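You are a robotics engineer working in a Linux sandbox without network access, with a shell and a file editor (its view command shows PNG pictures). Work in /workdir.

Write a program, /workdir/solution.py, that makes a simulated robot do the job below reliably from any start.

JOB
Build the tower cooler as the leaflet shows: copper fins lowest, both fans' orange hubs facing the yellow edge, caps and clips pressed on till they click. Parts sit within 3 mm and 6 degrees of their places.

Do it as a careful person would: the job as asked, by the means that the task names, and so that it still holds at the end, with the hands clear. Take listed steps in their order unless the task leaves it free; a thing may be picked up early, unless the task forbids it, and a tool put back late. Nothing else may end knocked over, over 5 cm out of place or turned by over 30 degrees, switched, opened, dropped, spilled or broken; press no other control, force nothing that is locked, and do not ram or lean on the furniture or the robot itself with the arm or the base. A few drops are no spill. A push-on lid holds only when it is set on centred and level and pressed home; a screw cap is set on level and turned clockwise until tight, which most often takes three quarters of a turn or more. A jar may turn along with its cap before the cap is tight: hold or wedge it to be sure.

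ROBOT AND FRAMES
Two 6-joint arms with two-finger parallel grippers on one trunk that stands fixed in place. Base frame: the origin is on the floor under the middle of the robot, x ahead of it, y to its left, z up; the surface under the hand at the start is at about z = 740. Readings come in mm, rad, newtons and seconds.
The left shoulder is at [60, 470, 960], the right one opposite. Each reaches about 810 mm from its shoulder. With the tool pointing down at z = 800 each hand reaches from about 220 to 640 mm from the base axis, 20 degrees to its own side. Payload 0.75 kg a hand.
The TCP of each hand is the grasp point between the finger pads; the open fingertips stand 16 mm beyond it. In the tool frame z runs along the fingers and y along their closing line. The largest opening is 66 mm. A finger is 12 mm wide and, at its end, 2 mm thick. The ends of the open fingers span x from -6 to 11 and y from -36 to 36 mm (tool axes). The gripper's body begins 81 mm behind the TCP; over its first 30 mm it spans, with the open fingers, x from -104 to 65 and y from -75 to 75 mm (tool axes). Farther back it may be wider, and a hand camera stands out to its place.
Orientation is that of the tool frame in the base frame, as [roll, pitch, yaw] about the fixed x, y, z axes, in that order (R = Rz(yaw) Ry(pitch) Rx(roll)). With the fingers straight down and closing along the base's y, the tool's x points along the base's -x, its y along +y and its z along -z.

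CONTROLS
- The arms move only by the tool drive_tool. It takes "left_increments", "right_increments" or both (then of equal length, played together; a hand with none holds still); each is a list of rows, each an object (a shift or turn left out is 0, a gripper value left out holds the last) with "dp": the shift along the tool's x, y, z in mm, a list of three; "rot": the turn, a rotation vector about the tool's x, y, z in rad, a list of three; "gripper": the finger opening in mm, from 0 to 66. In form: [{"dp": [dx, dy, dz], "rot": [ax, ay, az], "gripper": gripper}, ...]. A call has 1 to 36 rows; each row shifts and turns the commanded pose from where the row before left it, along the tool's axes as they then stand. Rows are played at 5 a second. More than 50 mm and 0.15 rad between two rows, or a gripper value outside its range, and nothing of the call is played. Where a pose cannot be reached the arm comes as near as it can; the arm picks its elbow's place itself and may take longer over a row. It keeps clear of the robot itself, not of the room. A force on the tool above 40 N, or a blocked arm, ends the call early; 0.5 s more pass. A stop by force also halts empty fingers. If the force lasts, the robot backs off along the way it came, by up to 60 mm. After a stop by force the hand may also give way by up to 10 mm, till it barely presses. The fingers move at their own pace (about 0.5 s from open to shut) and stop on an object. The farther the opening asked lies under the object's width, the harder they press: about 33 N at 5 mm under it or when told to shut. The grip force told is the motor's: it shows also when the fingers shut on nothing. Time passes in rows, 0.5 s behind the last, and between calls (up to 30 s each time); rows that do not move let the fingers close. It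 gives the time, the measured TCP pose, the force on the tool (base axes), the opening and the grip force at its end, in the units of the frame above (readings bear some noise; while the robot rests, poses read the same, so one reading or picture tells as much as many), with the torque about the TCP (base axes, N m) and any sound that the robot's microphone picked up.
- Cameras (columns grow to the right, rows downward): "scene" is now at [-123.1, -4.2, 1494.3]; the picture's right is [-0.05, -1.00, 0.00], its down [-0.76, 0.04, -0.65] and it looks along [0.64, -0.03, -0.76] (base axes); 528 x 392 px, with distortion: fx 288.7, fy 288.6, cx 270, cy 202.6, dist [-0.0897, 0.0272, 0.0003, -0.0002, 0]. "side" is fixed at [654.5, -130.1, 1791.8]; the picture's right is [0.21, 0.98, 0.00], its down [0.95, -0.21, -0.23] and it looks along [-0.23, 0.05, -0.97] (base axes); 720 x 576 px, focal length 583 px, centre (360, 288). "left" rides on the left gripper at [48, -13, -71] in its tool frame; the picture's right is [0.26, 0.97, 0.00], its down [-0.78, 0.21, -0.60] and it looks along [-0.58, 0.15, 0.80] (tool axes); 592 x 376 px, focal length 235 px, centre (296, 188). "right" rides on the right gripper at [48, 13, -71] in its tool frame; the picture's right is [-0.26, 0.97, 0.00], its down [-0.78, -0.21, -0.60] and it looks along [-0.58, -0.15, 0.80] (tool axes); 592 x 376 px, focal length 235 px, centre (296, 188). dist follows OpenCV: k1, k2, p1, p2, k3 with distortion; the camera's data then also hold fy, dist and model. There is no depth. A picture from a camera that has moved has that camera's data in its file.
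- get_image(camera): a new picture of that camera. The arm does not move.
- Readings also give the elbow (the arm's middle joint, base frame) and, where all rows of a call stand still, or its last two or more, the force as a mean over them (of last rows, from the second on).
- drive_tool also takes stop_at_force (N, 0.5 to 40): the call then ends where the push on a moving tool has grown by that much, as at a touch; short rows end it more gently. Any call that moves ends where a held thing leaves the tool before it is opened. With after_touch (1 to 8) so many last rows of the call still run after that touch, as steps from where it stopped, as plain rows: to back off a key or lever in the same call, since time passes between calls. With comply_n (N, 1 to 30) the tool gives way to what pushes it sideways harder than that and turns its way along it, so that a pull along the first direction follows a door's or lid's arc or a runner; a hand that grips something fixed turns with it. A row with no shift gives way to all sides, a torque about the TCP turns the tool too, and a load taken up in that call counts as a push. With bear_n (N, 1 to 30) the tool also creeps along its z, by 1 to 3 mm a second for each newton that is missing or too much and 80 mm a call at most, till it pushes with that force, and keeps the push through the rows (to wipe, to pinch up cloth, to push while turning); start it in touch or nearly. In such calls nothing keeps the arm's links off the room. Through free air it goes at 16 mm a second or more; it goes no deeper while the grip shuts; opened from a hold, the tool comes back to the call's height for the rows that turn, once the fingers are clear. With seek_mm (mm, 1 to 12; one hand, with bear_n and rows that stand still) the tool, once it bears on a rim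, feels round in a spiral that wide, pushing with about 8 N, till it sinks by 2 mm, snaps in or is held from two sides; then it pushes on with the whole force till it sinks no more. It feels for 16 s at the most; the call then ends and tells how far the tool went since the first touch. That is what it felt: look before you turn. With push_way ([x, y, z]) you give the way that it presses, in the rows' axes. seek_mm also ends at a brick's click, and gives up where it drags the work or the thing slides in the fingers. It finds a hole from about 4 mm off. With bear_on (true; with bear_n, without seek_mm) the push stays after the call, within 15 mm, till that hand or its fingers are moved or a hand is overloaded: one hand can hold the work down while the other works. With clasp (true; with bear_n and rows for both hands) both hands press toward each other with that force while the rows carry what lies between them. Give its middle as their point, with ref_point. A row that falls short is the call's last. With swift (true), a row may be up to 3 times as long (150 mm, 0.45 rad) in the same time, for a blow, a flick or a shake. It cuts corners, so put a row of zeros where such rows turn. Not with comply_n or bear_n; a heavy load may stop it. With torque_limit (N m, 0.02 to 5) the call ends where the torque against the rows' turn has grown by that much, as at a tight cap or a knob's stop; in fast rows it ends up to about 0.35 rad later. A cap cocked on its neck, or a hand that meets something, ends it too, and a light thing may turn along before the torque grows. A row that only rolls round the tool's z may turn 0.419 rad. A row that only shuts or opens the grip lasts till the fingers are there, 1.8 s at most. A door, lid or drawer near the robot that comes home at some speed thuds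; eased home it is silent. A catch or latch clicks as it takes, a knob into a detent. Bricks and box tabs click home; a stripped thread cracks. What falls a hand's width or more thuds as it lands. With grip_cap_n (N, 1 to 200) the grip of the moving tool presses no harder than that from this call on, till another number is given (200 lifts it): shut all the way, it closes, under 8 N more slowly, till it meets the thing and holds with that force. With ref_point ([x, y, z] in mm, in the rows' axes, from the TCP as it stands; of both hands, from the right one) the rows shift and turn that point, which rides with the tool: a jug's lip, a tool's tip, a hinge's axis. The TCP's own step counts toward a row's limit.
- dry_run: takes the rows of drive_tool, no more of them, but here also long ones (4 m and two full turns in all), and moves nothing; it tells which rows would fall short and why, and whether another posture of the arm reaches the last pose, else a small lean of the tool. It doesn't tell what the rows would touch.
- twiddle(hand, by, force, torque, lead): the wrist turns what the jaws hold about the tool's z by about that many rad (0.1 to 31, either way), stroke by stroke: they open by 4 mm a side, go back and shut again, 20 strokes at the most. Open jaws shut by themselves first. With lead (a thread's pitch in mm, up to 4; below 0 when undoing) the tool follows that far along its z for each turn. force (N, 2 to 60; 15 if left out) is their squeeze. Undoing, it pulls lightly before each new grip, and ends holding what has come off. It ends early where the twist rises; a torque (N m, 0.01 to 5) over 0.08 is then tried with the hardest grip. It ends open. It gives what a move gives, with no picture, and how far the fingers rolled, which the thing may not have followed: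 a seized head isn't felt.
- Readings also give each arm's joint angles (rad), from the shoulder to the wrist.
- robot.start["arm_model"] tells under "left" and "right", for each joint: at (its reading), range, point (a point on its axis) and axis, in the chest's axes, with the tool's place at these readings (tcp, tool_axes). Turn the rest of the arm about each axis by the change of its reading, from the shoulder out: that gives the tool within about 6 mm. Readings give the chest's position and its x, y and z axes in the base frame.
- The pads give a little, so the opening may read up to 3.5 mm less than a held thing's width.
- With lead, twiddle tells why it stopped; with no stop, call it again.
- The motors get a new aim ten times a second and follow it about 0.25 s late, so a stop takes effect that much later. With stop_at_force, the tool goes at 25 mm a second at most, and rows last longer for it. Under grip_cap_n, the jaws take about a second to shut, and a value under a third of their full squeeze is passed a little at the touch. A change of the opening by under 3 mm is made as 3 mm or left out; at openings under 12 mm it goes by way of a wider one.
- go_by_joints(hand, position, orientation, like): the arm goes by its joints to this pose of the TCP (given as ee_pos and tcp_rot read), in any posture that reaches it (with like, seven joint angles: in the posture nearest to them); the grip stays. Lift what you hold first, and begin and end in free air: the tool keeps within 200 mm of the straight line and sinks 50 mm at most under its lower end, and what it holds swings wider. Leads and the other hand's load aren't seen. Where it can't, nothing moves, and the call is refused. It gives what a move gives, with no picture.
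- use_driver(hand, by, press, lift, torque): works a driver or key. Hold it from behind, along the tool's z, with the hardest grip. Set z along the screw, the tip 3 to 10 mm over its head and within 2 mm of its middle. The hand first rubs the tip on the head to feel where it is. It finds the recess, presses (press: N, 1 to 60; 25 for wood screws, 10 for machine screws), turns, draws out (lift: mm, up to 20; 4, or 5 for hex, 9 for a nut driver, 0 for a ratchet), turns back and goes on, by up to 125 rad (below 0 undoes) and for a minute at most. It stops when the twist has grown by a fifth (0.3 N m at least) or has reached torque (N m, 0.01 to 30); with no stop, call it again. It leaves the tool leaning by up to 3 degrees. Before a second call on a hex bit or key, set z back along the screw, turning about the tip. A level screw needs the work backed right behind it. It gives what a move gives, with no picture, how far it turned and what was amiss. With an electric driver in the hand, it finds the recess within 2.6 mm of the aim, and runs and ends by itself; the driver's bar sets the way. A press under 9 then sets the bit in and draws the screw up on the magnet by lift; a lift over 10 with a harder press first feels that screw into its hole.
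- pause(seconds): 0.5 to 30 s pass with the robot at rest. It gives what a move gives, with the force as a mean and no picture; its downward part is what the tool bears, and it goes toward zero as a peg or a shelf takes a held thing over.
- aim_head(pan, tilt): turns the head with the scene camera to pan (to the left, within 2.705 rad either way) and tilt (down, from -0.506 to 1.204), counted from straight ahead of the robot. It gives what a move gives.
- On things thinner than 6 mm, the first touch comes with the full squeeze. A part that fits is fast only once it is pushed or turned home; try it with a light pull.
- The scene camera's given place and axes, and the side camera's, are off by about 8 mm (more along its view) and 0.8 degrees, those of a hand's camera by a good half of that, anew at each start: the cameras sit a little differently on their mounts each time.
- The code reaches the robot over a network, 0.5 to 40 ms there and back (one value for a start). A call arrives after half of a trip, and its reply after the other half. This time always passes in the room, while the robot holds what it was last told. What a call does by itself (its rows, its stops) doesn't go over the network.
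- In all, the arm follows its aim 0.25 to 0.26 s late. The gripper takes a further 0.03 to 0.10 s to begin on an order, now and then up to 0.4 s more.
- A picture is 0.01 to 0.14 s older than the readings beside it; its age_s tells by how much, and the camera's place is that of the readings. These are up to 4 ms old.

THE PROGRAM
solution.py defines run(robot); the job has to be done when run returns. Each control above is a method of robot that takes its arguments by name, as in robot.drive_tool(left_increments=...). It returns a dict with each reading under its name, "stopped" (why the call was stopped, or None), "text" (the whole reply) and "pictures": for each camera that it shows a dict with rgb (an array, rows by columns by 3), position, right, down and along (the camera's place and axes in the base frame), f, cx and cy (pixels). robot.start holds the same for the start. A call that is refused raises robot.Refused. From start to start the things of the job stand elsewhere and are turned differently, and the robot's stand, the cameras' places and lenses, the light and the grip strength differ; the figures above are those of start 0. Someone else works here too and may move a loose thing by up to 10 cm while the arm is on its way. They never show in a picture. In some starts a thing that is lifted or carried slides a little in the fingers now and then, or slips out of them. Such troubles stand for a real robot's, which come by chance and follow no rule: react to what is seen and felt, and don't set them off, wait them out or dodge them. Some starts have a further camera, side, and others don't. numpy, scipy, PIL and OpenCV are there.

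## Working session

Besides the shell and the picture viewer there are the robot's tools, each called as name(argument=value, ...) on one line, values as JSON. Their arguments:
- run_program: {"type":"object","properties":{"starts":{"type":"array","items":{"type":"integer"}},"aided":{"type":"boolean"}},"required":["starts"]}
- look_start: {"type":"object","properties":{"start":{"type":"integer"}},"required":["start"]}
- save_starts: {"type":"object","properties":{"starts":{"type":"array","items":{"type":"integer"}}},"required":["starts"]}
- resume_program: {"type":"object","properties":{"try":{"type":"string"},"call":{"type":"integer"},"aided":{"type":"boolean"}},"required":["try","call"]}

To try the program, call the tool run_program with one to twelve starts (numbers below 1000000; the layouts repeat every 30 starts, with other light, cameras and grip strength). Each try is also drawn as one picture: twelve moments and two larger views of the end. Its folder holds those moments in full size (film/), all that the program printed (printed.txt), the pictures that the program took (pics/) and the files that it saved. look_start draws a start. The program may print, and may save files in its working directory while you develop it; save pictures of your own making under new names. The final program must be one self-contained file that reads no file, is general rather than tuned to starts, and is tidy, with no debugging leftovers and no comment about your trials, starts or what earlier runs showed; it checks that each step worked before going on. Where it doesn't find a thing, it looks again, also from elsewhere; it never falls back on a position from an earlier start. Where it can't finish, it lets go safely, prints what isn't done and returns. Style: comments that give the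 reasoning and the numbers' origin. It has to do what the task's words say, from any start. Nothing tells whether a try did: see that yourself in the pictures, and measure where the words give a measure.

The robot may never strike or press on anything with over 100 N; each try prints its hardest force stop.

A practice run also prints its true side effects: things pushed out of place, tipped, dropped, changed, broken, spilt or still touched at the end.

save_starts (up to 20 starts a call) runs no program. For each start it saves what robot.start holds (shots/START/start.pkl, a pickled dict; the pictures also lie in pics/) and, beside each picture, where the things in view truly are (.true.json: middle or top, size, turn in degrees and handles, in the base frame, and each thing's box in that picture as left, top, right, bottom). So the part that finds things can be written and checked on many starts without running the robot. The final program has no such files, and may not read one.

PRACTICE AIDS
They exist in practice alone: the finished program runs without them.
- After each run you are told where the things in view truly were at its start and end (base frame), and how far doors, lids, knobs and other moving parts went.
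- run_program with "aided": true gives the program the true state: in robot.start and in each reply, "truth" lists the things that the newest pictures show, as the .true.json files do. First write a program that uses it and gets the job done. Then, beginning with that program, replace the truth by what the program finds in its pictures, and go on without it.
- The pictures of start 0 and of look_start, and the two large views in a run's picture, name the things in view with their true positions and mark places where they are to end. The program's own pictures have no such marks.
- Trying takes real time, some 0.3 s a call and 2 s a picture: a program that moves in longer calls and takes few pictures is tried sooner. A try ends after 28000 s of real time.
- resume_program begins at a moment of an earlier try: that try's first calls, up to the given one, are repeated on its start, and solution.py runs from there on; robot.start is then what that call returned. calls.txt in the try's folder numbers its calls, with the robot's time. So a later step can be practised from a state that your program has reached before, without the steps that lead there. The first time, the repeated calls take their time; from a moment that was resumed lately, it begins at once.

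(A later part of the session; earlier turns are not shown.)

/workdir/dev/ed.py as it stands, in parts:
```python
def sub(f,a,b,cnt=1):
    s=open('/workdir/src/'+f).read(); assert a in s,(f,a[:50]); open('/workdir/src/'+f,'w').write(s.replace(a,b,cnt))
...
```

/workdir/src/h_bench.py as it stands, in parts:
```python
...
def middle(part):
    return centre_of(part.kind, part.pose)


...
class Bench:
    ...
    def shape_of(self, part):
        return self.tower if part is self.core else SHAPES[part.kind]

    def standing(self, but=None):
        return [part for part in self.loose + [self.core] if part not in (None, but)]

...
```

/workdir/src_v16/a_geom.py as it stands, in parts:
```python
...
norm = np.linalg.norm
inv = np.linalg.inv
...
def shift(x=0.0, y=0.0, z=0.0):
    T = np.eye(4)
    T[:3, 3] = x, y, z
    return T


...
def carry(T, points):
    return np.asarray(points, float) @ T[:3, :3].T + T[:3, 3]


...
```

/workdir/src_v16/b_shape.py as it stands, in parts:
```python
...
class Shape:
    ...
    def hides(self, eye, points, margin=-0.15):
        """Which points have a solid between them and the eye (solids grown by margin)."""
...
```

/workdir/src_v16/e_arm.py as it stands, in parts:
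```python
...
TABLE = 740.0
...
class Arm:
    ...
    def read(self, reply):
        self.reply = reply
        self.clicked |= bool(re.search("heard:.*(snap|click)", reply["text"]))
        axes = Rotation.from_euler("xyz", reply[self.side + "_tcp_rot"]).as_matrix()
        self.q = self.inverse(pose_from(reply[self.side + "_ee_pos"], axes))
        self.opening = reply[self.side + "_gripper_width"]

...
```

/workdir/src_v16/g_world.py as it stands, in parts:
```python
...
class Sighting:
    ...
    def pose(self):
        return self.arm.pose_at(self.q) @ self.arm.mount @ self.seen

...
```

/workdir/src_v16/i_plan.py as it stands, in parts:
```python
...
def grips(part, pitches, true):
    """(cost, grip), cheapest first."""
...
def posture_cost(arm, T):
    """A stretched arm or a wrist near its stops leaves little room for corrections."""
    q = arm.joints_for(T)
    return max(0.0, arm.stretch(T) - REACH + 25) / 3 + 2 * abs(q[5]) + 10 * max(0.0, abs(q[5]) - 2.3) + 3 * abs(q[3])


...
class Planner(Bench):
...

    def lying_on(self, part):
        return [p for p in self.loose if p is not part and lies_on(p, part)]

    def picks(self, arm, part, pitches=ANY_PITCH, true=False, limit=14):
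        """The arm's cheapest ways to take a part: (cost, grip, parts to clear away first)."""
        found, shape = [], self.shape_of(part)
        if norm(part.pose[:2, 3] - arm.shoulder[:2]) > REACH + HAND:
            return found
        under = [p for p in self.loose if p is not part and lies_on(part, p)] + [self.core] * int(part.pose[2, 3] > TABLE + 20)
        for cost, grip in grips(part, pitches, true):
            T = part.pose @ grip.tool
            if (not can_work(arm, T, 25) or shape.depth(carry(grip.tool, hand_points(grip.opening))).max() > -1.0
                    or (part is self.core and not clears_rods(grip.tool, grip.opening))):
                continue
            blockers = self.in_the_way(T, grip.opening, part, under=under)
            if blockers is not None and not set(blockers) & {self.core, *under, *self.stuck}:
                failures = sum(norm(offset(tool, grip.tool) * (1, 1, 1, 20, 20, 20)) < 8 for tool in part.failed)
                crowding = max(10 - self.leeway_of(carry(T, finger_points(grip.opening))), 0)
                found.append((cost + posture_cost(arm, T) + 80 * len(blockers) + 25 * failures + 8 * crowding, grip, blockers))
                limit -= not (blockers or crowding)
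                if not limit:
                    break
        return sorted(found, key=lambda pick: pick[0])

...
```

```bash
cd /workdir && cat src/j_skills.py | cut -c1-200
```

```text
# ======================================================================================
# Handling: taking a part, setting it down, and getting it into a hand that can put it on.
# ======================================================================================
class Handler(Planner):
    def regard_load(self, arm):
        """Measure how the part sits in the fingers.  They centre it and square it up along their closing
        line, but it may have slid between them or swung about that line; that is believed only on good evidence."""
        kind, picture, tool = arm.load.kind, self.look(arm), arm.pose
        back = inv(arm.taken)

        def fitted(start, expected, spread, reaches):
            return picture.fit(SHAPES[kind], tool @ start, prior_in(back[:3, :3], spread, carry(back, TIP)), reaches, expected=tool @ expected)

        # A clip's ends are hidden or out of the picture, so where it was taken counts for more.
        fit = fitted(arm.grasp, arm.taken, (0.5, 0.4, 0.7, 0.01, 0.007, 0.02) if kind == "clip" else (1.5, 0.4, 0.7, 0.01, 0.015, 0.02), (4, 2.5, 1.5))
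        print("   load", kind, round(fit.share, 2), round(fit.seen), offset(arm.grasp, inv(tool) @ fit.pose) * (1, 1, 1, 57, 57, 57))
        least = fit.share + 0.1
        for x, z, swing in lattice((0, -5, 5), (0, 4, -4), (0, -7, 7, -15, 15, -26, 26)):
            if least > 0.97:
                break
            start = shift(*TIP + (x, 0, z)) @ turn(y=swing * DEG) @ shift(*-TIP) @ inv(back)
            other = fitted(start, start, (3, 0.4, 1.5, 0.01, 0.06, 0.02), (7, 4, 2.5, 1.5))
            merit = other.share - (abs(x) + abs(z)) / 200 - abs(swing) / 400
            if merit > least and other.seen > 0.6 * fit.seen:
                fit, least, arm.taken = other, merit, inv(tool) @ other.pose
                print("   LOAD", kind, round(fit.share, 2), round(fit.seen), offset(arm.grasp, inv(tool) @ fit.pose) * (1, 1, 1, 57, 57, 57))
        if fit.share < 0.4:
            raise Trouble("the %s sits oddly in the fingers" % kind)
        arm.grasp, arm.picture = inv(tool) @ fit.pose, picture
        return picture

    def reach_for(self, arm, part, grip, above=20):
        """Look, come nearer and look again, go down and shut the fingers.  Returns the part's pose in the tool frame."""
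        planned, place = part.pose, middle(part)
        part.failed.append(grip.tool)
        self.other(arm).park()
        # A leaning hand that is drawn back along its fingers stays low, and may come over other things.
        posts = [arm.drawn_in(shift(z=above - 20) @ part.pose @ grip.tool @ shift(back * 15 / 70, 0, -back)) for back in (30, 50, 70)]
        free = itertools.takewhile(lambda T: not self.in_the_way(T, grip.opening, part, 6), posts[1:])
        arm.travel([posts[0], *free][-1], grip=grip.opening)
        if not self.measure(self.look(arm), part, 14, (-8, 0, 8)):
            raise self.lose(part)
        if part.kind == "cap":      # from this far, its place is sure but not how it lies
            part.pose = shift(*middle(part) - place) @ planned
        arm.move(arm.drawn_in(shift(z=above) @ part.pose @ grip.tool))
        if not self.measure(self.look(arm), part, 5):
            raise self.lose(part)
        if part.kind == "cap" and part.pose[:3, 2] @ planned[:3, 2] < 0.97:
            raise Trouble("the cap lies otherwise than it seemed")
        T = part.pose @ grip.tool
        for height in (above - 8, 4):
            arm.move(arm.drawn_in(shift(z=height) @ T), pace=10)
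        arm.move(T, pace=10, free=False)
        if (arm.pose - T)[2, 3] > 1.5:
            arm.move(shift(z=-1) @ T, pace=10, free=False)
        if (arm.pose - T)[2, 3] > 3.5:
            raise self.missed(part, "met something beside")
        miss = offset(T, arm.pose)
        arm.set_grip(0)
        print("   pick", part.kind, arm.side, "pitch %.0f skew %.0f" % (grip.pitch / DEG, grip.skew / DEG), "miss", miss[:3], "width", arm.opening, grip.hold.width, arm.reply[arm.side + "_grasp_force"
        # The pads give, so the opening reads up to 3.5 mm less than the width; more, and a part has jammed askew.
        if not max(grip.hold.width - 4, 0.8) < arm.opening < grip.hold.width + (0.6 if grip.skew else 2):
            if part.kind == "cap" and arm.opening < 1:      # it stands lower than it seemed
                part.pose = shift(z=TABLE + 6 - middle(part)[2]) @ part.pose
            twisted = grip.skew and part.flat and arm.opening > grip.hold.width and self.twist(arm, part, grip)
            arm.set_grip(grip.opening)
            raise Trouble("the %s had to be turned" % part.kind) if twisted else self.missed(part, "missed")
        part.failed.pop()
        return shift(-miss[0], 0, -miss[2]) @ grip.held

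    def twist(self, arm, part, grip):
        """Turn a part that has jammed askew as far as the fingers were to turn it, so that the next
        grip can be square; whether there was room for that."""
        frame = part.pose @ grip.hold.frame
        spin = frame @ turn(z=grip.skew) @ inv(frame)
        room = arm.reaches(spin @ arm.pose) and self.in_the_way(spin @ arm.pose, grip.opening, part) == []
        if room:
            arm.move(spin @ arm.pose, pace=8, free=False)
            arm.relax()
            part.lay(spin @ part.pose, True, part.rest)
        return room

    def missed(self, part, how):
        """Another grip is tried next.  If that fails too, the part is looked at afresh from several sides."""
        if len(part.failed) % 2 == 0:
            self.lose(part)
        return Trouble("the fingers %s the %s" % (how, part.kind))

    def pick(self, arm, part, grip):
        """Take a part.  If grips keep failing on one that may be wedged or leaning, it gets a push first."""
        way = not part.flat and len(part.failed) % 4 == 3 and self.best_shove(part)
        if way and not way.blockers:
            self.shove(way)
            raise Trouble("the %s had to be pushed free" % part.kind)
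        arm.take(part, grip, self.reach_for(arm, part, grip))
        self.take_away(part)
        arm.move(arm.drawn_in(shift(z=25) @ arm.pose), pace=8)
        self.regard_load(arm)

    def let_go(self, arm, spare):
        arm.load = None
        arm.set_grip(min(WIDEST, arm.hold.width + spare))

    def put(self, arm, goal):
        """Set the load down on the mat and see that it lies there."""
        part = arm.load
        self.other(arm).park()
        arm.travel(shift(z=22) @ goal @ inv(arm.grasp))
        with contextlib.suppress(Trouble):      # however it sits, it has to be set down
            self.regard_load(arm)
        T = goal @ inv(arm.grasp)
        arm.move(shift(z=6) @ T, pace=10)
        arm.move(shift(z=-2) @ T, pace=5, free=False)
        miss = (arm.pose @ arm.grasp - goal)[:3, 3]
        print("   put miss", miss)
        if miss[2] > 4:
            self.mat &= ~footprint(part.kind, goal, 12)
            raise Trouble("something lies where the %s was to go" % part.kind)
        part.lay(shift(*miss[:2]) @ goal, True, on_mat(part.kind, tilt_of(goal)))
        if part.kind == "cap":
            part.pose = cap_at((*middle(part)[:2], TABLE + 6), tilt_of(goal), heading(goal, 1) - np.pi / 2)
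        arm.relax()
        self.loose.append(part)
        self.let_go(arm, 12)
        arm.move(shift(z=22) @ T, pace=12)
        if not self.measure(self.look(arm), part, 8, (-6, 0, 6)):
            raise self.lose(part)

    def clear(self, way, reserved=NOWHERE, depth=0):
        """Set aside one of the things that hinder this way; whether there was any."""
        hindrances = self.lying_on(way.part) + way.blockers
        if hindrances:
            self.set_aside(hindrances[0], reserved | footprint(way.part.kind, way.part.pose, 30), depth + 1)
        return bool(hindrances)

    def move_part(self, part, find_way, reserved=NOWHERE, depth=0):
        """Move a part the way that find_way() gives, which is asked anew after each clearing; whether there was one."""
        for _ in range(5 if depth < 4 else 0):
            way = find_way()
            if way is None:
                break
            if not self.clear(way, reserved, depth):
                self.pick(way.arm, part, way.grip)
                self.put(way.arm, way.goal)
                return True
        return False

    def set_aside(self, part, reserved, depth=0):
        """Move a part to a free place outside the reserved cells.  If it is hemmed in, it is pushed clear; if not even that, it is worked round."""
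        rest = on_mat(part.kind, tilt_of(part.pose))
        if any(self.move_part(part, lambda: self.plan(part, self.handy_spots(part, rest, reserved, arm), 25), reserved, depth) for arm in self.arms[::-1]):
            return
        way = self.push_clear(part) or self.best_shove(part)
        if way is None:
            self.stuck.add(part)
        else:
            self.shove(way)
        raise Trouble("the %s cannot be lifted out of the way" % part.kind)

    def relay(self, part, finals):
        """Set a part down where one of these (cost, arm, grip) can take it."""
        finals = sorted((final for final in finals if final[0] < np.inf), key=lambda final: final[0])
        if not finals:
            raise Failure("the %s's place on the tower is out of reach" % part.kind)
        few = [final for arm in self.arms for final in [f for f in finals if f[1] is arm][:60]]
        if not (self.move_part(part, lambda: self.plan_relay(part, few)) or self.nudge(part)):
            if self.set_right(part):
                raise Trouble("the %s had to be pushed free" % part.kind)
            self.dead_ends.append(middle(part))
            self.lose(part)
            raise Trouble("the %s seems to lie where it cannot be taken" % part.kind)

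    def push_along(self, way):
        """Push a part with the shut fingertips."""
        arm, (start, end) = way.arm, way.grip
        print("   push along", way.part.kind, offset(way.part.pose, way.goal) * (1, 1, 1, 57, 57, 57))
        self.other(arm).park()
        arm.travel(shift(z=25) @ start, grip=0)
        for height in (12, 5, 1):
            arm.move(shift(z=height) @ start, pace=10)
        self.lose(way.part)     # in case the push ends early
        arm.move(shift(z=1) @ end, pace=6, free=False, stop_at_force=20)      # less than would shift the tower
        arm.move(arm.drawn_in(shift(z=25) @ end), pace=10)
        self.lost.remove(way.part)
        way.part.pose = way.goal
        self.loose.append(way.part)

    def shove(self, way):
        """A push after which the part, and whatever it or the fingers may have brushed, has to be found again."""
        corners, (start, end) = corners_of(way.part.kind, way.part.pose), way.grip
        swept = hull(*cells(np.vstack([corners, corners + (end - start)[:3, 3]])))
        way.part.failed.append(start)
        self.push_along(way)
        for part in {way.part, *way.blockers, *(p for p in self.loose if (swept & footprint(p.kind, p.pose)).any())}:
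            self.lose(part)

    def nudge(self, part):
        """Push a part at the edge of reach so that it comes nearer or turns to where it can be gripped;
        whether there was a way."""
        way = self.push_into_reach(part)
        if way is not None and not self.clear(way):
            self.push_along(way)
            if not self.measure(self.view(way.arm, middle(part), 230) or self.look(way.arm), part, 25, range(-30, 31, 6)):
                raise self.lose(part)
        return way is not None

    def roll_up(self, way):
        """A fan that lies flat, or a cradle that lies upside down, is too wide for the fingers.  So one of them
        bears on its top, which lets the other press on its side, and they roll it over its far edge.  Neither
        slides if the two forces are about equal."""
        arm, part, (edge, hands) = way.arm, way.part, way.grip
        print("   roll up", arm.side, edge[:3, 3], heading(edge) / DEG, hands[0][:3, 2], round(way.cost))
        edge = inv(part.pose) @ edge
        self.other(arm).park()
        arm.travel(arm.drawn_in(shift(z=50) @ part.pose @ edge @ hands[0]), grip=WIDEST)
        self.measure(self.look(arm), part, 10, (-4, 0, 4))
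        edge = part.pose @ edge
        part.failed.append(edge @ hands[0])
        for aside, height in ((3, 20), (3, 6), (-2, 2), (0, -3)):
            arm.move(edge @ shift(0, aside, height) @ hands[0], pace=10 if height > 5 else 4, free=height > 5)
        try:
            arm.move(arm.pose, press=13)
            arm.set_grip(58, grip_cap_n=13)
            print("   rolled", arm.opening, arm.reply[arm.side + "_force"], arm.reply[arm.side + "_grasp_force"])
            for stage in (hands[1:2], hands[2:len(ROLL)]):
                arm.move(*(edge @ T for T in stage), press=13)
                print("   rolled", arm.opening, arm.reply[arm.side + "_force"], arm.reply[arm.side + "_grasp_force"], (arm.pose - edge @ stage[-1])[:3, 3])
                if arm.opening < 59:
                    raise Trouble("the fingers slid off the %s" % part.kind)
            arm.move(*(edge @ T for T in hands[len(ROLL):]), pace=6, press=7)
            print("   tipped", (arm.pose - edge @ hands[-1])[:3, 3])
        finally:
            self.lose(part)
            arm.relax()
            arm.set_grip(WIDEST, grip_cap_n=200)
        arm.move(shift(z=8) @ arm.pose, arm.drawn_in(shift(z=8) @ arm.pose @ shift(z=-50)), pace=10)

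    def set_right(self, part):
        """One step toward making a part that fell awkwardly lie so that it can be gripped; whether there was one."""
        flat = part.kind in ("fan", "cradle") and np.ptp(corners_of(part.kind, part.pose)[:, 2]) < 40 and middle(part)[2] < TABLE + 35
        roll = flat and self.best_roll(part, part.pose, self.room([part]))
        way = roll or (flat and self.push_to_roll(part))
        around = [p for p in self.loose if p is not part and not p.awkward and norm(middle(p) - middle(part)) < 150]
        if flat and not way and around:     # make room, beginning with the tallest and nearest
            self.set_aside(min(around, key=lambda p: norm(middle(p) - middle(part) - 100 * UP)), footprint(part.kind, part.pose, 110))
            return True
        way = way or self.best_shove(part)
        if way is not None and not self.clear(way):
            if roll:
                self.roll_up(way)
            else:
                self.shove(way)
        return way is not None

    def turn_cap(self, cap):
        """Give a cap a quarter turn toward upright: take it with the hand leaning one way, and set it
        down with the hand leaning the other way.  It rocks the last 10 degrees by itself."""
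        rest = shift(z=1) @ on_mat("cap", tilt_of(cap.pose) - 80)
        hemmed_in = not cap.flat and -4 < self.leeway[cells(middle(cap))] < 16      # too near a prop for leaning fingers
        if hemmed_in or not self.move_part(cap, lambda: self.plan(cap, self.handy_spots(cap, rest), 25, STEEP)):
            self.relay(cap, [(cost, self.arms[1], grip) for cost, grip in grips(cap, STEEP[:1], False) if not grip.hold.cost])

    def fetch(self, kind, goals, rise):
        """Take a part of this kind in a grip with which it can go to one of the goals: (arm, goal)."""
        for _ in range(10):
            parts = [part for part in self.loose if part.kind == kind and not part.awkward]
            if not parts:
                raise Failure("no %s can be found that lies fit for a grip" % kind)
            parts.sort(key=lambda part: norm(part.pose[:3, 3] - self.core.pose[:3, 3]))
            upright = [part for part in parts if tilt_of(part.pose) == 0]
            ways = [way for way in (self.plan(part, goals, rise, GENTLE, True) for part in upright) if way]
            if ways:
                way = min(ways, key=lambda way: way.cost + 80 * len(self.lying_on(way.part)))
                if not self.clear(way):
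                    self.pick(way.arm, way.part, way.grip)
                    return way.arm, way.goal
            elif upright:
                self.relay(upright[0], [(cost + self.best_goal(arm, grip.held, grip.hold.width, goals, rise)[0], arm, grip)
                                        for cost, grip in grips(upright[0], GENTLE, True) if not grip.skew for arm in self.arms])
            elif kind == "cap":
                self.turn_cap(parts[0])
            else:
                taken = self.fetch_lying_clip(parts, goals, rise)
                if taken:
                    return taken
        raise Trouble("no way to take the %s" % kind)

    # ---- turning a clip upright between the two hands
    def fetch_lying_clip(self, clips, goals, rise):
        """Returns (arm, goal), or None after a step that only prepares the way."""
        def last_leg(taker):
            options = [(abs(pitch) + self.best_goal(taker, grip.held, OVER_BAR.width, goals, rise)[0], grip)
                       for pitch in GENTLE for grip in (Grip(OVER_BAR, flip, pitch * DEG) for flip in (0, np.pi))]
            return sorted((option for option in options if option[0] < np.inf), key=lambda option: option[0])[:3]

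        onward = {giver: last_leg(self.other(giver)) for giver in self.arms}
        givers = [giver for giver in self.arms if onward[giver]]
        ways = [Way(cost + onward[giver][0][0] + 80 * len(self.lying_on(clip)), clip, giver, grip, None, blockers)
                for giver in givers for clip in clips for cost, grip, blockers in self.picks(giver, clip, GENTLE, True)]
        for way in sorted(ways, key=lambda way: way.cost)[:8]:
            _, pose, grip = self.meeting(way.arm, way.grip.held, onward[way.arm])
            if pose is not None:
                if self.clear(way):
                    return None
                self.pick(way.arm, way.part, way.grip)
                self.hand_over(way.arm, pose, grip)
                taker = self.other(way.arm)
                return taker, self.best_goal(taker, grip.held, OVER_BAR.width, goals, rise)[1]
        return self.relay(clips[0], [(cost + onward[giver][0][0], giver, grip) for giver in givers
                                     for cost, grip in grips(clips[0], GENTLE, True) if not grip.skew and grip.hold.cost < 6])

    def meeting(self, giver, held, options):
        """Where the other hand can take the clip over with one of these (cost, grip): (cost, the clip's pose, grip)."""
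        taker, best = self.other(giver), (np.inf, None, None)
        giving = carry(inv(held), hand_points(22))
        for cost, grip in options:
            if cKDTree(giving).query(carry(grip.tool, hand_points(grip.opening)))[0].min() < 9:
                continue
            # The giver's fingers should not stand between the taker's camera and the socket.
            cost += 10 * (carry(grip.held @ inv(held), TIP)[0] > 0)
            for yaw, roll, _ in lattice(np.arange(0, 360, 20), (35, 45, 55), 0):
                axes = turn(z=yaw * DEG) @ turn(y=roll * DEG)
                # Each hand keeps to its own side.
                if (axes @ (inv(held) - grip.tool))[1, 2] * np.sign(giver.shoulder[1]) < -1.1:
                    for place in lattice((330, 380, 430), (-80, 0, 80), TABLE + 210):
                        pose = shift(*place) @ axes
                        T, U = pose @ inv(held), pose @ grip.tool
                        if giver.reaches(T, 25) and taker.reaches(U, 25):
                            total = cost + posture_cost(giver, T) + posture_cost(taker, U) + abs(roll - 45) / 5 + abs(place[1]) / 40
                            best = min(best, (total, pose, grip), key=lambda item: item[0])
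        return best

    def hand_over(self, giver, pose, grip):
        """One hand holds the clip out, turned by half a right angle, and the other takes it from
        the side that is to be its top."""
        taker, clip = self.other(giver), giver.load
        print("   meeting", giver.side, pose[:3, 3], heading(pose) / DEG, lean(pose) / DEG)
        giver.travel(pose @ inv(giver.grasp))
        self.regard_load(giver)
        pose = giver.pose @ giver.grasp
        # From afar the taker sees both ends of the bar.  The giver's fingers keep it square about its x.
        taker.travel(pose @ grip.tool @ shift(22, 0, -85), grip=grip.opening)
        for spread, slides in (((4, 4, 3, 0.008, 0.025, 0.06), (0, -6, 6)), ((1.5, 0.4, 0.5, 0.003, 0.01, 0.02), (0,))):
            picture = taker.look()
            fit = max((picture.fit(SHAPES["clip"], pose @ shift(y=slide), spread, (10, 6, 4, 2.5, 1.5), [(finger_shape(giver.opening), giver.pose)], pose)
                       for slide in slides), key=lambda fit: fit.share)
            print("   sees", round(fit.share, 2), round(fit.seen), offset(pose, fit.pose) * (1, 1, 1, 57, 57, 57))
            if fit.share > 0.45:
                pose = fit.pose
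            taker.move(pose @ grip.tool @ shift(z=-20), pace=15)
        T = pose @ grip.tool
        for back in (12, 7, 3, 0):
            taker.move(T @ shift(z=-back), pace=8)
        miss = offset(T, taker.pose)
        taker.set_grip(0)
        print("   took", miss * (1, 1, 1, 57, 57, 57), taker.opening)
        if not -4 < taker.opening - grip.hold.width < 2:
            taker.set_grip(grip.opening)
            raise Trouble("the handover missed")
        taker.take(clip, grip, shift(-miss[0], 0, -miss[2]) @ grip.held)
        self.let_go(giver, 12)
        giver.move(giver.pose @ shift(z=-60), pace=15)
        giver.park()
        self.regard_load(taker)
```

```bash
cd /workdir && cat src/e_arm.py | cut -c1-200; cat src/m_job.py | cut -c1-200; cat src/z_run.py
```

```text
# ======================================================================================
# The arms.  Link sizes and joint ranges are those of robot.start["arm_model"].
# ======================================================================================
TABLE = 740.0
CRUISE = TABLE + 140    # hands and loads travel above this: the finished tower is 126 high
WIDEST = 66.0
UPPER_ARM, FOREARM, HAND, ELBOW_BEND = 305.85, 300.0, 199.75, 0.19596
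REACH = 598.0           # of the wrist's centre, a little short of the stretched arm
# The robot keeps these points of a hand (x, y, z in the tool frame) at least so far ahead of its
# trunk, unless they are above it; both from dry runs.
TRUNK_LIMITS, TRUNK_TOP = np.array([(0, 0, 15, 175), (0, 75, -90, 175), (0, -75, -90, 175), (0, 0, -HAND, 210)]), 1040.0
JOINT_AXES = (2, 1, 1, 2, 1, 2)
JOINT_RANGES = np.array([[-2.9, -1.7, 0.1, -2.9, 0.15, -2.9], [2.9, 1.22, 3.0, 2.9, 2.1, 2.9]])
# A joint stands still until its aim is this far ahead of it (measured by coming to the same
# pose from both sides).
PLAY = np.array([3.5, 11.5, 6.0, 2.5, 1.0, 4.5]) * 1e-3

STIFFNESS = np.array([87, 290, 190, 77, 200, 40]) * 1e3     # N mm per rad, from the joints' lag under a known pull


class Trouble(Exception):
    """Something did not go as planned; the step is begun again from what can be seen."""


class Failure(Exception):
    """The job cannot be finished."""


def pose_from(position, axes):
    T = shift(*position)
    T[:3, :3] = Rotation.from_matrix(axes).as_matrix()
    return T


def camera_pose(data):
    return pose_from(data["position"], np.c_[data["right"], data["down"], data["along"]])


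def pointing_down(yaw, pitch=0.0):
    """The tool's axes when its camera looks toward `yaw` and its tips swing that way by `pitch`."""
    return turn(z=yaw) @ turn(y=np.pi - pitch)


def sag(q):
    """How far the joints hang from their aims under the arm's own weight (measured)."""
    return np.array([0, 6 + 15 * np.sin(q[1] + ELBOW_BEND) + 6 * np.sin(q[1] + q[2]), 8.5, 0, -2, 0]) * 1e-3


class Arm:
    """Poses are true ones: `errors` (six joint zeros, a shift of the shoulder and a misfit of the
    hand, all learnt from pictures) stand between them and the joint readings q."""

    def __init__(self, robot, side):
        self.robot, self.side = robot, side
        self.shoulder = np.array([60.0, 470.0 if side == "left" else -470.0, 960.0])
        self.errors = np.zeros(15)
        self.load = None        # the part in the fingers
        self.grasp = None       # that part's pose in the tool frame
        self.held = None        # the pose that was planned
        self.taken = None       # and the one in which it was taken, or was last seen to have slipped to
        self.hold = None        # how it is held
        self.picture = None     # the first picture with it
        self.clicked = False    # whether a click was heard since this was last cleared
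        self.read(robot.pause(seconds=0.5))
        self.aim, self.grip = self.q - sag(self.q), self.opening     # what the motors were last told
        shots = []
        for opening in (WIDEST, 38, 12):
            self.set_grip(opening)
            shots.append((robot.get_image(camera=side)["pictures"][side], self.opening))
        self.told_mount = inv(self.chain(self.q)[-1]) @ camera_pose(shots[-1][0])
        self.mount = camera_mount(shots, self.told_mount)

    def read(self, reply):
        self.reply = reply
        self.clicked |= bool(re.search("heard:.*(snap|click)", reply["text"]))
        axes = Rotation.from_euler("xyz", reply[self.side + "_tcp_rot"]).as_matrix()
        self.q = self.inverse(pose_from(reply[self.side + "_ee_pos"], axes))
        self.opening = reply[self.side + "_gripper_width"]

    # ---- kinematics
    def chain(self, q):
        """The frames of the six joints and of the tool."""
        waist = shift(*self.shoulder) @ turn(z=q[0])
        shoulder = waist @ turn(y=q[1] + ELBOW_BEND)
        elbow = shoulder @ shift(z=UPPER_ARM) @ turn(y=q[2] - ELBOW_BEND)
        forearm = elbow @ turn(z=q[3])
        wrist = forearm @ shift(z=FOREARM) @ turn(y=q[4])
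        hand = wrist @ turn(z=q[5])
        return waist, shoulder, elbow, forearm, wrist, hand, hand @ shift(z=HAND)

    def inverse(self, T):
        w = T[:3, 3] - HAND * T[:3, 2] - self.shoulder
        d, waist, rise = norm(w), np.arctan2(w[1], w[0]), np.arctan2(np.hypot(w[0], w[1]), w[2])
        upper = rise - np.arccos(np.clip((UPPER_ARM ** 2 + d * d - FOREARM ** 2) / (2 * UPPER_ARM * d), -1, 1))
        fore = rise + np.arccos(np.clip((FOREARM ** 2 + d * d - UPPER_ARM ** 2) / (2 * FOREARM * d), -1, 1))
        M = (turn(z=waist) @ turn(y=fore))[:3, :3].T @ T[:3, :3]
        return np.array([waist, upper - ELBOW_BEND, fore - upper + ELBOW_BEND, np.arctan2(M[1, 2], M[0, 2]),
                         np.arccos(np.clip(M[2, 2], -1, 1)), np.arctan2(M[2, 1], -M[2, 0])])

    def pose_at(self, q):
        return shift(*self.errors[6:9]) @ self.chain(q + self.errors[:6])[-1] @ step(self.errors[9:])

    @property
    def pose(self):
        return self.pose_at(self.q)

    def joints_for(self, T):
        return self.inverse(shift(*-self.errors[6:9]) @ T @ inv(step(self.errors[9:]))) - self.errors[:6]

    def stretch(self, T):
        """How far the wrist's centre is from the shoulder at this pose."""
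        return norm(T[:3, 3] - HAND * T[:3, 2] - self.shoulder - self.errors[6:9])

    def reaches(self, T, spare=0.0):
        """`spare` is kept in hand for corrections: mm of reach, and a hundredth as many rad, or less at the shoulder's long lever."""
        x, _, z = carry(T, TRUNK_LIMITS[:, :3]).T
        if self.stretch(T) > REACH - spare or ((x < TRUNK_LIMITS[:, 3] + spare) & (z < TRUNK_TOP)).any():
            return False
        q, margin = self.joints_for(T), spare / np.array([100, 300, 100, 100, 100, 100])
        return bool((q > JOINT_RANGES[0] + margin).all() and (q < JOINT_RANGES[1] - margin).all())

    def drawn_in(self, T):
        """The pose moved level toward the shoulder as far as is needed to reach it."""
        w = T[:3, 3] - HAND * T[:3, 2] - self.shoulder - self.errors[6:9]
        excess = norm(w[:2]) - np.sqrt(max((REACH - 3) ** 2 - w[2] ** 2, 1.0))
        return shift(*-unit(w[:2]) * max(excess, 0.0)) @ T

    def strain(self, q, force):
        """How far the joints' aims must lead for the fingertips to exert this force."""
        frames = self.chain(q)
        tips = carry(frames[-1], TIP)
        return np.array([np.cross(tips - T[:3, 3], force) @ T[:3, k] for T, k in zip(frames, JOINT_AXES)]) / STIFFNESS

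    # ---- motion
    def drive(self, aims, grip=None, delay=0, **options):
        """Send joint aims as rows, and a new opening after `delay` of them.  A call that ends early
        or falls short leaves the aim unknown."""
        T, rows, firsts = self.chain(self.aim)[-1], [], []
        for q in aims:
            firsts.append(len(rows))
            goal, excess = self.chain(q)[-1], np.inf
            while excess > 1:
                d = offset(T, goal)
                excess = max(norm(d[:3]) / 48, norm(d[3:]) / 0.145, 1)
                d = np.r_[(d[:3] / excess).round(1), (d[3:] / excess).round(3)]     # so that rounding cannot add up
                rows.append({"dp": d[:3].tolist(), "rot": d[3:].tolist()})
                T = T @ step(d)
        if grip is not None:
            rows[firsts[delay]]["gripper"] = self.grip = float(grip)
        self.aim = self.inverse(T)
        for i in range(0, len(rows), 36):
            self.read(self.robot.drive_tool(**{self.side + "_increments": rows[i:i + 36]}, **options))
            if self.reply["stopped"] or "out of reach" in self.reply["text"]:
                self.aim = self.q - sag(self.q)
                raise Trouble("the %s arm %s" % (self.side, (self.reply["stopped"] or "fell short").split(";")[0]))
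        if self.load is not None and not self.holds_on():
            raise Trouble("the %s has left the fingers" % self.load.kind)

    def take(self, part, grip, grasp):
        self.load, self.hold, self.held, self.taken, self.grasp = part, grip.hold, grip.held, grasp, grasp

    def holds_on(self):
        return self.opening > 0.6 * self.hold.width - 1

    def follow(self, path, grip=None, free=True, delay=0, press=0.0, **options):
        """Go through these joint readings, pressing down with so many newtons.  A joint that has to move
        or to press is aimed ahead by its play; any other at the middle of it, where friction holds it still."""
        lead, aims = np.zeros(6), []
        for before, q in zip([self.q] + path, path):
            lead, strain = np.clip(lead + (q - before) / 1e-3, -1, 1), self.strain(q, -press * UP)
            aims.append(q - sag(q) + strain + np.clip(np.rint(lead * 0.7) + strain / 0.01, -1, 1) * PLAY)
        self.drive(aims + [aims[-1]] * (len(aims) > 2), grip, delay, **options)
        if free:
            # What is left over in free air shows that the robot's aim isn't quite where we take it to be.
            # Low down, a large miss may as well come from touching something.
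            miss, most = self.q - path[-1], 0.3 if self.lowest(self.pose) > CRUISE - 50 else 0.03
            self.aim = self.aim + np.clip(miss, -most, most) * np.where(np.abs(miss) > 0.03, 0.9, 0.7 * (np.abs(lead) > 0.7))

    def paced(self, corners, pace):
        """Rows along a chain of joint readings, at most `pace` mm and pace / 320 rad each."""
        corners = np.array(corners)
        poses = [self.chain(q)[-1] for q in corners]
        steps = [max(norm(d[:3]), 320 * norm(d[3:]), 1e-6) for d in map(offset, poses, poses[1:])]
        way = np.r_[0, np.cumsum(steps)]
        n = int(np.ceil(way[-1] / pace))
        speed = np.minimum(1, np.minimum(np.arange(n + 2) + 1, n + 2 - np.arange(n + 2)) / 3) if n > 1 else np.ones(1)
        speed = np.insert(speed, len(speed) // 2, np.ones(max(0, int(np.ceil(way[-1] / pace - speed.sum())))))
        marks = np.cumsum(speed) / speed.sum() * way[-1]
        return list(np.array([np.interp(marks, way, column) for column in corners.T]).T)

    def straight(self, A, B):
        """Joint readings along the straight way from A to B."""
        d = offset(A, B)
        n = int(max(norm(d[:3]) / 8, norm(d[3:]) / 0.05)) + 1
        return [self.joints_for(self.drawn_in(A @ step(d * k / n))) if k < n else self.joints_for(B) for k in range(1, n + 1)]

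    def move(self, *poses, pace=25.0, grip=None, free=True, press=0.0, **options):
        """Go in straight lines through these poses."""
        if not self.reaches(poses[-1], -5):
            raise Trouble("the %s arm cannot reach a pose" % self.side)
        corners = [self.q]
        for A, B in zip((self.pose,) + poses, poses):
            corners += self.straight(A, B)
        if np.abs(np.diff(corners, axis=0)).max() > 0.5:
            raise Trouble("the %s wrist would have to flip" % self.side)
        self.follow(self.paced(corners, pace), grip, free and not press, press=press, **options)

    def set_grip(self, opening, **options):
        self.drive([self.aim] * 4, opening, **options)

    def relax(self):
        """Stop pressing on whatever is touched."""
        self.drive([self.q - sag(self.q)] * 2)

    def lowest(self, T):
        """The height of the lowest point of the hand or its load."""
        points = hand_points(self.opening)
        if self.load is not None:
            points = np.vstack([points] + [carry(self.grasp, corners) for _, _, corners in SHAPES[self.load.kind].solids])
        return carry(T, points)[:, 2].min()

    def raised(self, T, floor=CRUISE):
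        return self.drawn_in(shift(z=max(0.0, floor - self.lowest(T))) @ T)

    def travel(self, T, grip=None, floor=CRUISE):
        """Rise, swing over by the joints (which keeps the wrist inside its range), and come down."""
        if not self.reaches(T, -5):
            raise Trouble("the %s arm cannot reach a pose" % self.side)
        here = self.pose
        start, end = self.raised(here, floor), self.raised(T, floor)
        q0, q1 = self.joints_for(start), self.joints_for(end)
        over = [self.joints_for(self.raised(self.pose_at(q0 + (q1 - q0) * t), floor)) for t in np.linspace(0, 1, 13)[1:]]
        corners = [self.q] + self.straight(here, start) + over + self.straight(end, T)
        path = self.paced(corners, 40.0 if self.load is None else 30.0)
        # The fingers move only when they are clear of everything.
        self.follow(path, grip, delay=next((k for k, q in enumerate(path) if self.lowest(self.pose_at(q)) > floor - 15), 0))

    def park(self):
        """Fold up beside the work, where the other arm never comes."""
        rest = shift(270, self.shoulder[1] * 1.1, 960) @ pointing_down(0.0)
        if norm(self.pose[:3, 3] - rest[:3, 3]) > 60:
            self.travel(rest)

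    # ---- looking
    def look(self):
        data = self.robot.get_image(camera=self.side)["pictures"][self.side]
        self.q = self.inverse(camera_pose(data) @ inv(self.told_mount))
        picture = Picture(data, self.pose @ self.mount)
        picture.blind = picture.outline(finger_shape(self.opening), self.pose, 3)
        picture.arm, picture.q = self, self.q
        return picture

    def viewpoint(self, target, distance, yaw=None, pitch=0.0, floor=CRUISE):
        """A pose that shows `target` in the clear band above the fingers, as nearly as wished."""
        outward = np.arctan2(*(np.asarray(target[:2]) - self.shoulder[:2])[::-1])
        ray = self.mount[:3, :3] @ unit([0.0, -0.46, 1.0])
        for more in np.arange(0, 60, 5) * DEG:
            for share in (1.0, 0.6, 0.3, 0.0):
                T = pointing_down(outward + share * wrap((outward if yaw is None else yaw) - outward), pitch + more)
                sight = T[:3, :3] @ ray
                T[:3, 3] = target - distance * sight - T[:3, :3] @ self.mount[:3, 3]
                T[:3, 3] += sight * max(0.0, floor - self.lowest(T)) / sight[2]
                if self.reaches(T, 3):
                    return T
        return None


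# ======================================================================================
# The job.  These are the leaflet's steps, each with its seat on the core.
# ======================================================================================
STEPS = ([("cradle", shift(z=BLOCK_TOP))]
         + [(kind, shift(z=BLOCK_TOP + CRADLE_DECK + LAYER * k)) for k, kind in enumerate(["copper"] * 2 + ["aluminium"] * 4 + ["cover"])]
         + [("cap", shift(x, y, SOCKET_SEAT)) for x, y in PIPES]
         + [("fan", shift(0, y, BLOCK_TOP + POCKET_FLOOR)) for y in (-POCKET_Y, POCKET_Y)]
         + [("clip", shift(x, y, SOCKET_SEAT)) for x, y in POSTS])


class Builder(Fitter):
    def fit_part(self, kind, seat):
        """Fetch a part, put it on, and check it.  Only then does it count as part of the tower."""
        turns = {"fan": (0,), "cap": range(0, 360, 15)}.get(kind, (0, 180))     # those that make no difference
        arm, goal = self.fetch(kind, [(0, self.core.pose @ seat @ turn(z=a * DEG)) for a in turns], ROD_TOP - seat[2, 3] + 22)
        part, seat, felt = arm.load, inv(self.core.pose) @ goal, True
        try:
            {"cap": self.snap_on, "clip": self.snap_on, "fan": self.slot}.get(kind, self.thread)(arm, seat)
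        except Trouble:
            if arm.holds_on() or norm((arm.pose @ arm.grasp - self.core.pose @ seat)[:2, 3]) > 40:
                raise
            felt = False        # it slipped out over the tower, and may have fallen into place
        part.pose = self.core.pose @ seat
        self.lost.append(part)
        self.let_go(arm, 8)
        on = (kind in ("cap", "clip") and arm.clicked) or self.is_on(arm, part, seat, felt)
        self.lost.remove(part)
        if on and kind in ("cap", "clip") and not self.snaps_home(arm, kind, seat):
            self.loose.append(part)     # it is taken off and looked at afresh
            self.set_aside(part, NOWHERE)
            self.lose(part)
            raise Trouble("the %s does not click" % kind)
        if on:
            self.add_to_tower(kind, seat)

    def withdraw(self):
        """After trouble: note what has slipped away, and draw empty hands back."""
        for arm in self.arms:
            if arm.load is not None:
                for _ in range(2):      # the robot ends the first call at once if it only then finds the part gone
                    with contextlib.suppress(Trouble):
                        arm.set_grip(0)
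                if arm.holds_on():
                    continue
                part, arm.load = arm.load, None
                part.pose = arm.pose @ arm.grasp
                self.lost.append(part)
            elif arm.grip == 0 and arm.opening > 1:
                arm.set_grip(min(WIDEST, arm.opening + 10))
            if norm((arm.pose - self.other(arm).pose)[:3, 3]) < 150:
                arm.move(arm.drawn_in(arm.pose @ shift(z=-60)), pace=15)
            elif arm.lowest(arm.pose) < CRUISE - 10:
                arm.move(arm.raised(arm.pose), pace=15)

    def ways_down(self, arm):
        """How the load can be set on the mat: as nearly upright as the grip allows, or at last just as it hangs.
        If it has slid up the fingers, their tips meet the mat for it."""
        kind = arm.load.kind
        rests = [on_mat(kind, tilt) for tilt in (0, 10, 90, 100, 180)] + [pointing_down(0.0) @ arm.grasp]
        rests = [shift(z=TABLE - arm.lowest(rest @ inv(arm.grasp))) @ rest for rest in rests]
        return [rest for rest in rests[:-1] if corners_of(kind, rest)[:, 2].min() < TABLE + 5] + rests[-1:]

    def unload(self):
        """Set down what is still in hand, if possible not where a lost part may have got to."""
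        unsure = sum((footprint(part.kind, part.pose, 100) for part in self.lost), NOWHERE)
        for arm in [arm for arm in self.arms if arm.load is not None]:
            for reserved, rest in itertools.product((unsure, NOWHERE), self.ways_down(arm)):
                _, goal = self.best_goal(arm, arm.grasp, arm.hold.width, self.handy_spots(arm.load, rest, reserved, arm), 25)
                if goal is not None:
                    self.put(arm, goal)
                    break
            else:
                raise Failure("there is no room to set the %s down" % arm.load.kind)

    def recover(self, kind):
        """Get back to a state in which the hands are empty, and the parts' places are known and fit for a grip.
        Trouble with a part that can wait is left for later: it may be easier once others are gone."""
        self.withdraw()
        self.unload()
        for _ in range(15):
            for part in sorted(self.lost, key=lambda part: part is not self.core):
                if self.find_again(part, everywhere=part.kind in ("core", kind)):
                    self.lost.remove(part)
                    self.sited &= part is not self.core
                elif part is self.core:
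                    raise Failure("the core cannot be found")
            if not any(self.set_right(part) for part in self.loose if part.awkward):
                return
        raise Failure("a part has fallen and cannot be set right")

    def build(self):
        self.survey()
        for number, (kind, seat) in enumerate(STEPS):
            self.do_step(number, kind, seat)

    def do_step(self, number, kind, seat):
        for attempt in range(30):
            try:
                if attempt or self.lost:
                    self.recover(kind)
                if not self.sited:
                    self.site_core()
                if len(self.built) == number:
                    self.fit_part(kind, seat)
                if len(self.built) > number:
                    return
            except Trouble as trouble:
                print("Once more, as %s." % trouble)
        raise Failure("the %s could not be put on" % kind)

    def stand_back(self):
        """Set down whatever is in hand, and fold the arms clear of the work."""
        for _ in range(4):
            with contextlib.suppress(Trouble):
                self.withdraw()
                self.unload()
                for arm in self.arms:
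                    arm.park()
                return
        raise Failure("the hands cannot be drawn clear")


def run(robot):
    builder = Builder(robot)
    for action in (builder.build, builder.stand_back):
        try:
            action()
        except (Failure, Trouble, robot.Refused) as failure:
            print("Stopped, as %s." % failure)
    left = [kind for kind, _ in STEPS[len(builder.built):]]
    print("Not put on: %s." % ", ".join(left) if left else "The cooler is built.")
```

```bash
cd /workdir && cp -r src src_v17pre && python - <<'EOF'
exec(open('/workdir/dev/ed.py').read())
sub('i_plan.py','''    def lying_on(self, part):
''','''    def hiding(self, arm, cap, T):
        """The parts that hide a cap from the camera while the hand comes down to pose T."""
        eyes = [(pose @ arm.mount)[:3, 3] for pose in (T @ shift(15, 0, -70), shift(z=20) @ T)]
        return {p for p in self.standing(cap) for eye in eyes if norm((p.pose - cap.pose)[:2, 3]) < 130
                and self.shape_of(p).hides(carry(inv(p.pose), eye), carry(inv(p.pose), middle(cap)[None]), 3)[0]}

    def lying_on(self, part):
''')
sub('i_plan.py','''int(part.pose[2, 3] > TABLE + 20)
        for cost, grip in grips(part, pitches, true):
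''','''int(part.pose[2, 3] > TABLE + 20)
        fixed = {self.core, *under, *self.stuck}
        for cost, grip in grips(part, pitches, true):
''')
sub('i_plan.py','''            if blockers is not None and not set(blockers) & {self.core, *under, *self.stuck}:
''','''            if blockers is not None and not fixed & set(blockers):
                hiding = self.hiding(arm, part, T) if part.kind == "cap" else set()
                blockers += [p for p in self.loose if p in hiding - fixed and p not in blockers]
''')
sub('i_plan.py','''found.append((cost + posture_cost(arm, T) + 80 * len(blockers) + 25 * failures + 8 * crowding, grip, blockers))
''','''found.append((cost + posture_cost(arm, T) + 80 * len(hiding.union(blockers)) + 25 * failures + 8 * crowding, grip, blockers))
''')
EOF
diff src_v17pre/i_plan.py src/i_plan.py; grep -n "def carry" -A4 src/a_geom.py; cat dev/mock.py | head -80 | cut -c1-180
```

```text
149a150,155
>     def hiding(self, arm, cap, T):
>         """The parts that hide a cap from the camera while the hand comes down to pose T."""
>         eyes = [(pose @ arm.mount)[:3, 3] for pose in (T @ shift(15, 0, -70), shift(z=20) @ T)]
>         return {p for p in self.standing(cap) for eye in eyes if norm((p.pose - cap.pose)[:2, 3]) < 130
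>                 and self.shape_of(p).hides(carry(inv(p.pose), eye), carry(inv(p.pose), middle(cap)[None]), 3)[0]}
> 
158a165
>         fixed = {self.core, *under, *self.stuck}
165c172,174
<             if blockers is not None and not set(blockers) & {self.core, *under, *self.stuck}:
---
>             if blockers is not None and not fixed & set(blockers):
>                 hiding = self.hiding(arm, part, T) if part.kind == "cap" else set()
>                 blockers += [p for p in self.loose if p in hiding - fixed and p not in blockers]
168c177
<                 found.append((cost + posture_cost(arm, T) + 80 * len(blockers) + 25 * failures + 8 * crowding, grip, blockers))
---
>                 found.append((cost + posture_cost(arm, T) + 80 * len(hiding.union(blockers)) + 25 * failures + 8 * crowding, grip, blockers))
62:def carry(T, points):
63-    return np.asarray(points, float) @ T[:3, :3].T + T[:3, 3]
64-
65-
66-def prior_in(axes, spread, point=(0, 0, 0)):
"""planner-only Monte Carlo: mock.py MODE seed0 n   (MODE core|part|none); one part is displaced when first reached for"""
import sys,os,glob,time,pickle,traceback,builtins
os.chdir('/tmp')
SRC=os.environ.get('SRC','src')
for f in sorted(glob.glob('/workdir/%s/[a-y]_*.py'%SRC))+['/workdir/exp/logger.py']: exec(compile(open(f).read(),f,'exec'))
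say=builtins.print; LOG=[]
VERB=os.environ.get('V')
def print(*a,**k):
    LOG.append(' '.join(map(str,a)))
    if VERB: say(*a)
firsts={}
for run in (63,65,66,68,69,70):
    for d in glob.glob('/workdir/runs/%03d_start*'%run):
        st=int(d.split('start')[-1]); ns=[int(f.split('_')[-1][:-4]) for f in glob.glob(d+'/state_*.pkl')]
        if ns: firsts.setdefault(st%30,[]).append((run,st,min(ns)))
Base=Builder
class Builder(Base):
    victim=None; acts=0
    def disturb(s,part):
        if part is not s.victim: return
        s.victim=None; room=s.room([part])
        for _ in range(300):
            d,a=s.rng.uniform(30,100),s.rng.uniform(0,7)
            P=shift(d*np.cos(a),d*np.sin(a))@turned(part.pose,s.rng.uniform(-15,15)*DEG)
            if part.kind in PACKS or (part.kind!='core' and s.lying_on(part)): return
            if room[footprint(part.kind,P)].min()>=s.rng.choice([2,6,12]):
                if part is s.core: s.mat|=footprint('core',part.pose,12)&~s.props
                lost=s.lose(part); part.pose=shift(z=TABLE-corners_of(part.kind,P)[:,2].min())@P; part.rest=part.pose
                s.mat&=~footprint(part.kind,P); s.moved='%s->%.0f,%.0f'%(part.kind,*P[:2,3]); print('MOVED',s.moved); raise lost
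    def count(s):
        s.acts+=1
        if s.acts>120: raise Failure('too many acts')
    def pick(s,arm,part,grip):
        s.disturb(part); s.count(); print('pick',part.kind,middle(part).round(),arm.side,round(grip.pitch/DEG)); arm.take(part,grip,grip.held); s.take_away(part)
    def put(s,arm,goal):
        part=arm.load; arm.load=None; print('put',part.kind,goal[:2,3].round()); part.lay(goal,True,on_mat(part.kind,tilt_of(goal)))
        if part.kind=='cap': part.pose=cap_at((*middle(part)[:2],TABLE+6),tilt_of(goal),heading(goal,1)-np.pi/2)
        s.loose.append(part)
    def haul(s,arm,grip,place,way):
        core=s.core; s.disturb(core); s.count(); s.stuck.clear(); s.mat|=footprint('core',core.pose,12)&~s.props
        d=min((place-core.pose[:3,3])@way,PULL)*s.rng.uniform(0.7,1.05)
        P=pushed('core',core.pose,carry(core.pose,grip.hold.frame[:3,3]),d*way)
        core.pose=shift(*s.rng.normal(0,2,2))@turned(P,s.rng.normal(0,2)*DEG); core.rest=core.pose; print('haul',arm.side,core.pose[:2,3].round())
    def push_along(s,way):
        s.count(); print('push',way.part.kind,middle(way.part).round(),centre_of(way.part.kind,way.goal).round()); s.take_away(way.part); way.part.pose=way.goal; way.part.rest=way.
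    def hand_over(s,giver,pose,grip): s.other(giver).take(giver.load,grip,grip.held); giver.load=None
    def view(s,*a,**k): return 1
    def measure(s,*a,**k): return True
    def find_again(s,part,everywhere=True):
        if sum(norm(middle(part)-o)<12 for o in s.dead_ends)>1: return False
        s.loose+=[part]*(part is not s.core); return True
    def withdraw(s): pass
    def fit_part(s,kind,seat):
        turns={"fan":(0,),"cap":range(0,360,15)}.get(kind,(0,180))
        arm,goal=s.fetch(kind,[(0,s.core.pose@seat@turn(z=a*DEG)) for a in turns],ROD_TOP-seat[2,3]+22)
        arm.load=None; s.add_to_tower(kind,inv(s.core.pose)@goal); print('ON',kind)
def scenario(mode,seed):
    rng=np.random.default_rng(seed); lay=seed%30; run,st,n=firsts[lay][rng.integers(len(firsts[lay]))]
    b=load_state(None,run,st,n); b.rng=rng; b.moved=''; b.sited=False
    if b.lost: b.lost=[]; return None,None
    if mode=='core': b.victim=b.core
    if mode=='part': c=[p for p in b.loose if p.kind not in PACKS]; b.victim=c[rng.integers(len(c))]
    return b,(run,st)
if __name__=='__main__':
    mode,s0,n=sys.argv[1],int(sys.argv[2]),int(sys.argv[3])
    for seed in ([s0+k for k in range(n)] if len(sys.argv)<5 else map(int,sys.argv[4].split(','))):
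        b,src=scenario(mode,seed); LOG.clear(); t=time.time()
        if b is None: continue
        try:
            for number,(kind,seat) in enumerate(STEPS): b.do_step(number,kind,seat)
            res='ok'
        except Failure as e: res='FAIL %s'%e
        except Exception as e: res='CRASH %r %s'%(e,traceback.format_exc()[-300:].replace('\n','|'))
        tr=[l[14:60] for l in LOG if l.startswith('Once more')]
        say(mode,seed,src,b.moved,'site %.0f,%.0f'%tuple(b.core.pose[:2,3]),'acts',b.acts,'pushes',sum(l.startswith('push') for l in LOG),'t%.0f'%(time.time()-t),res,dict(collectio
```

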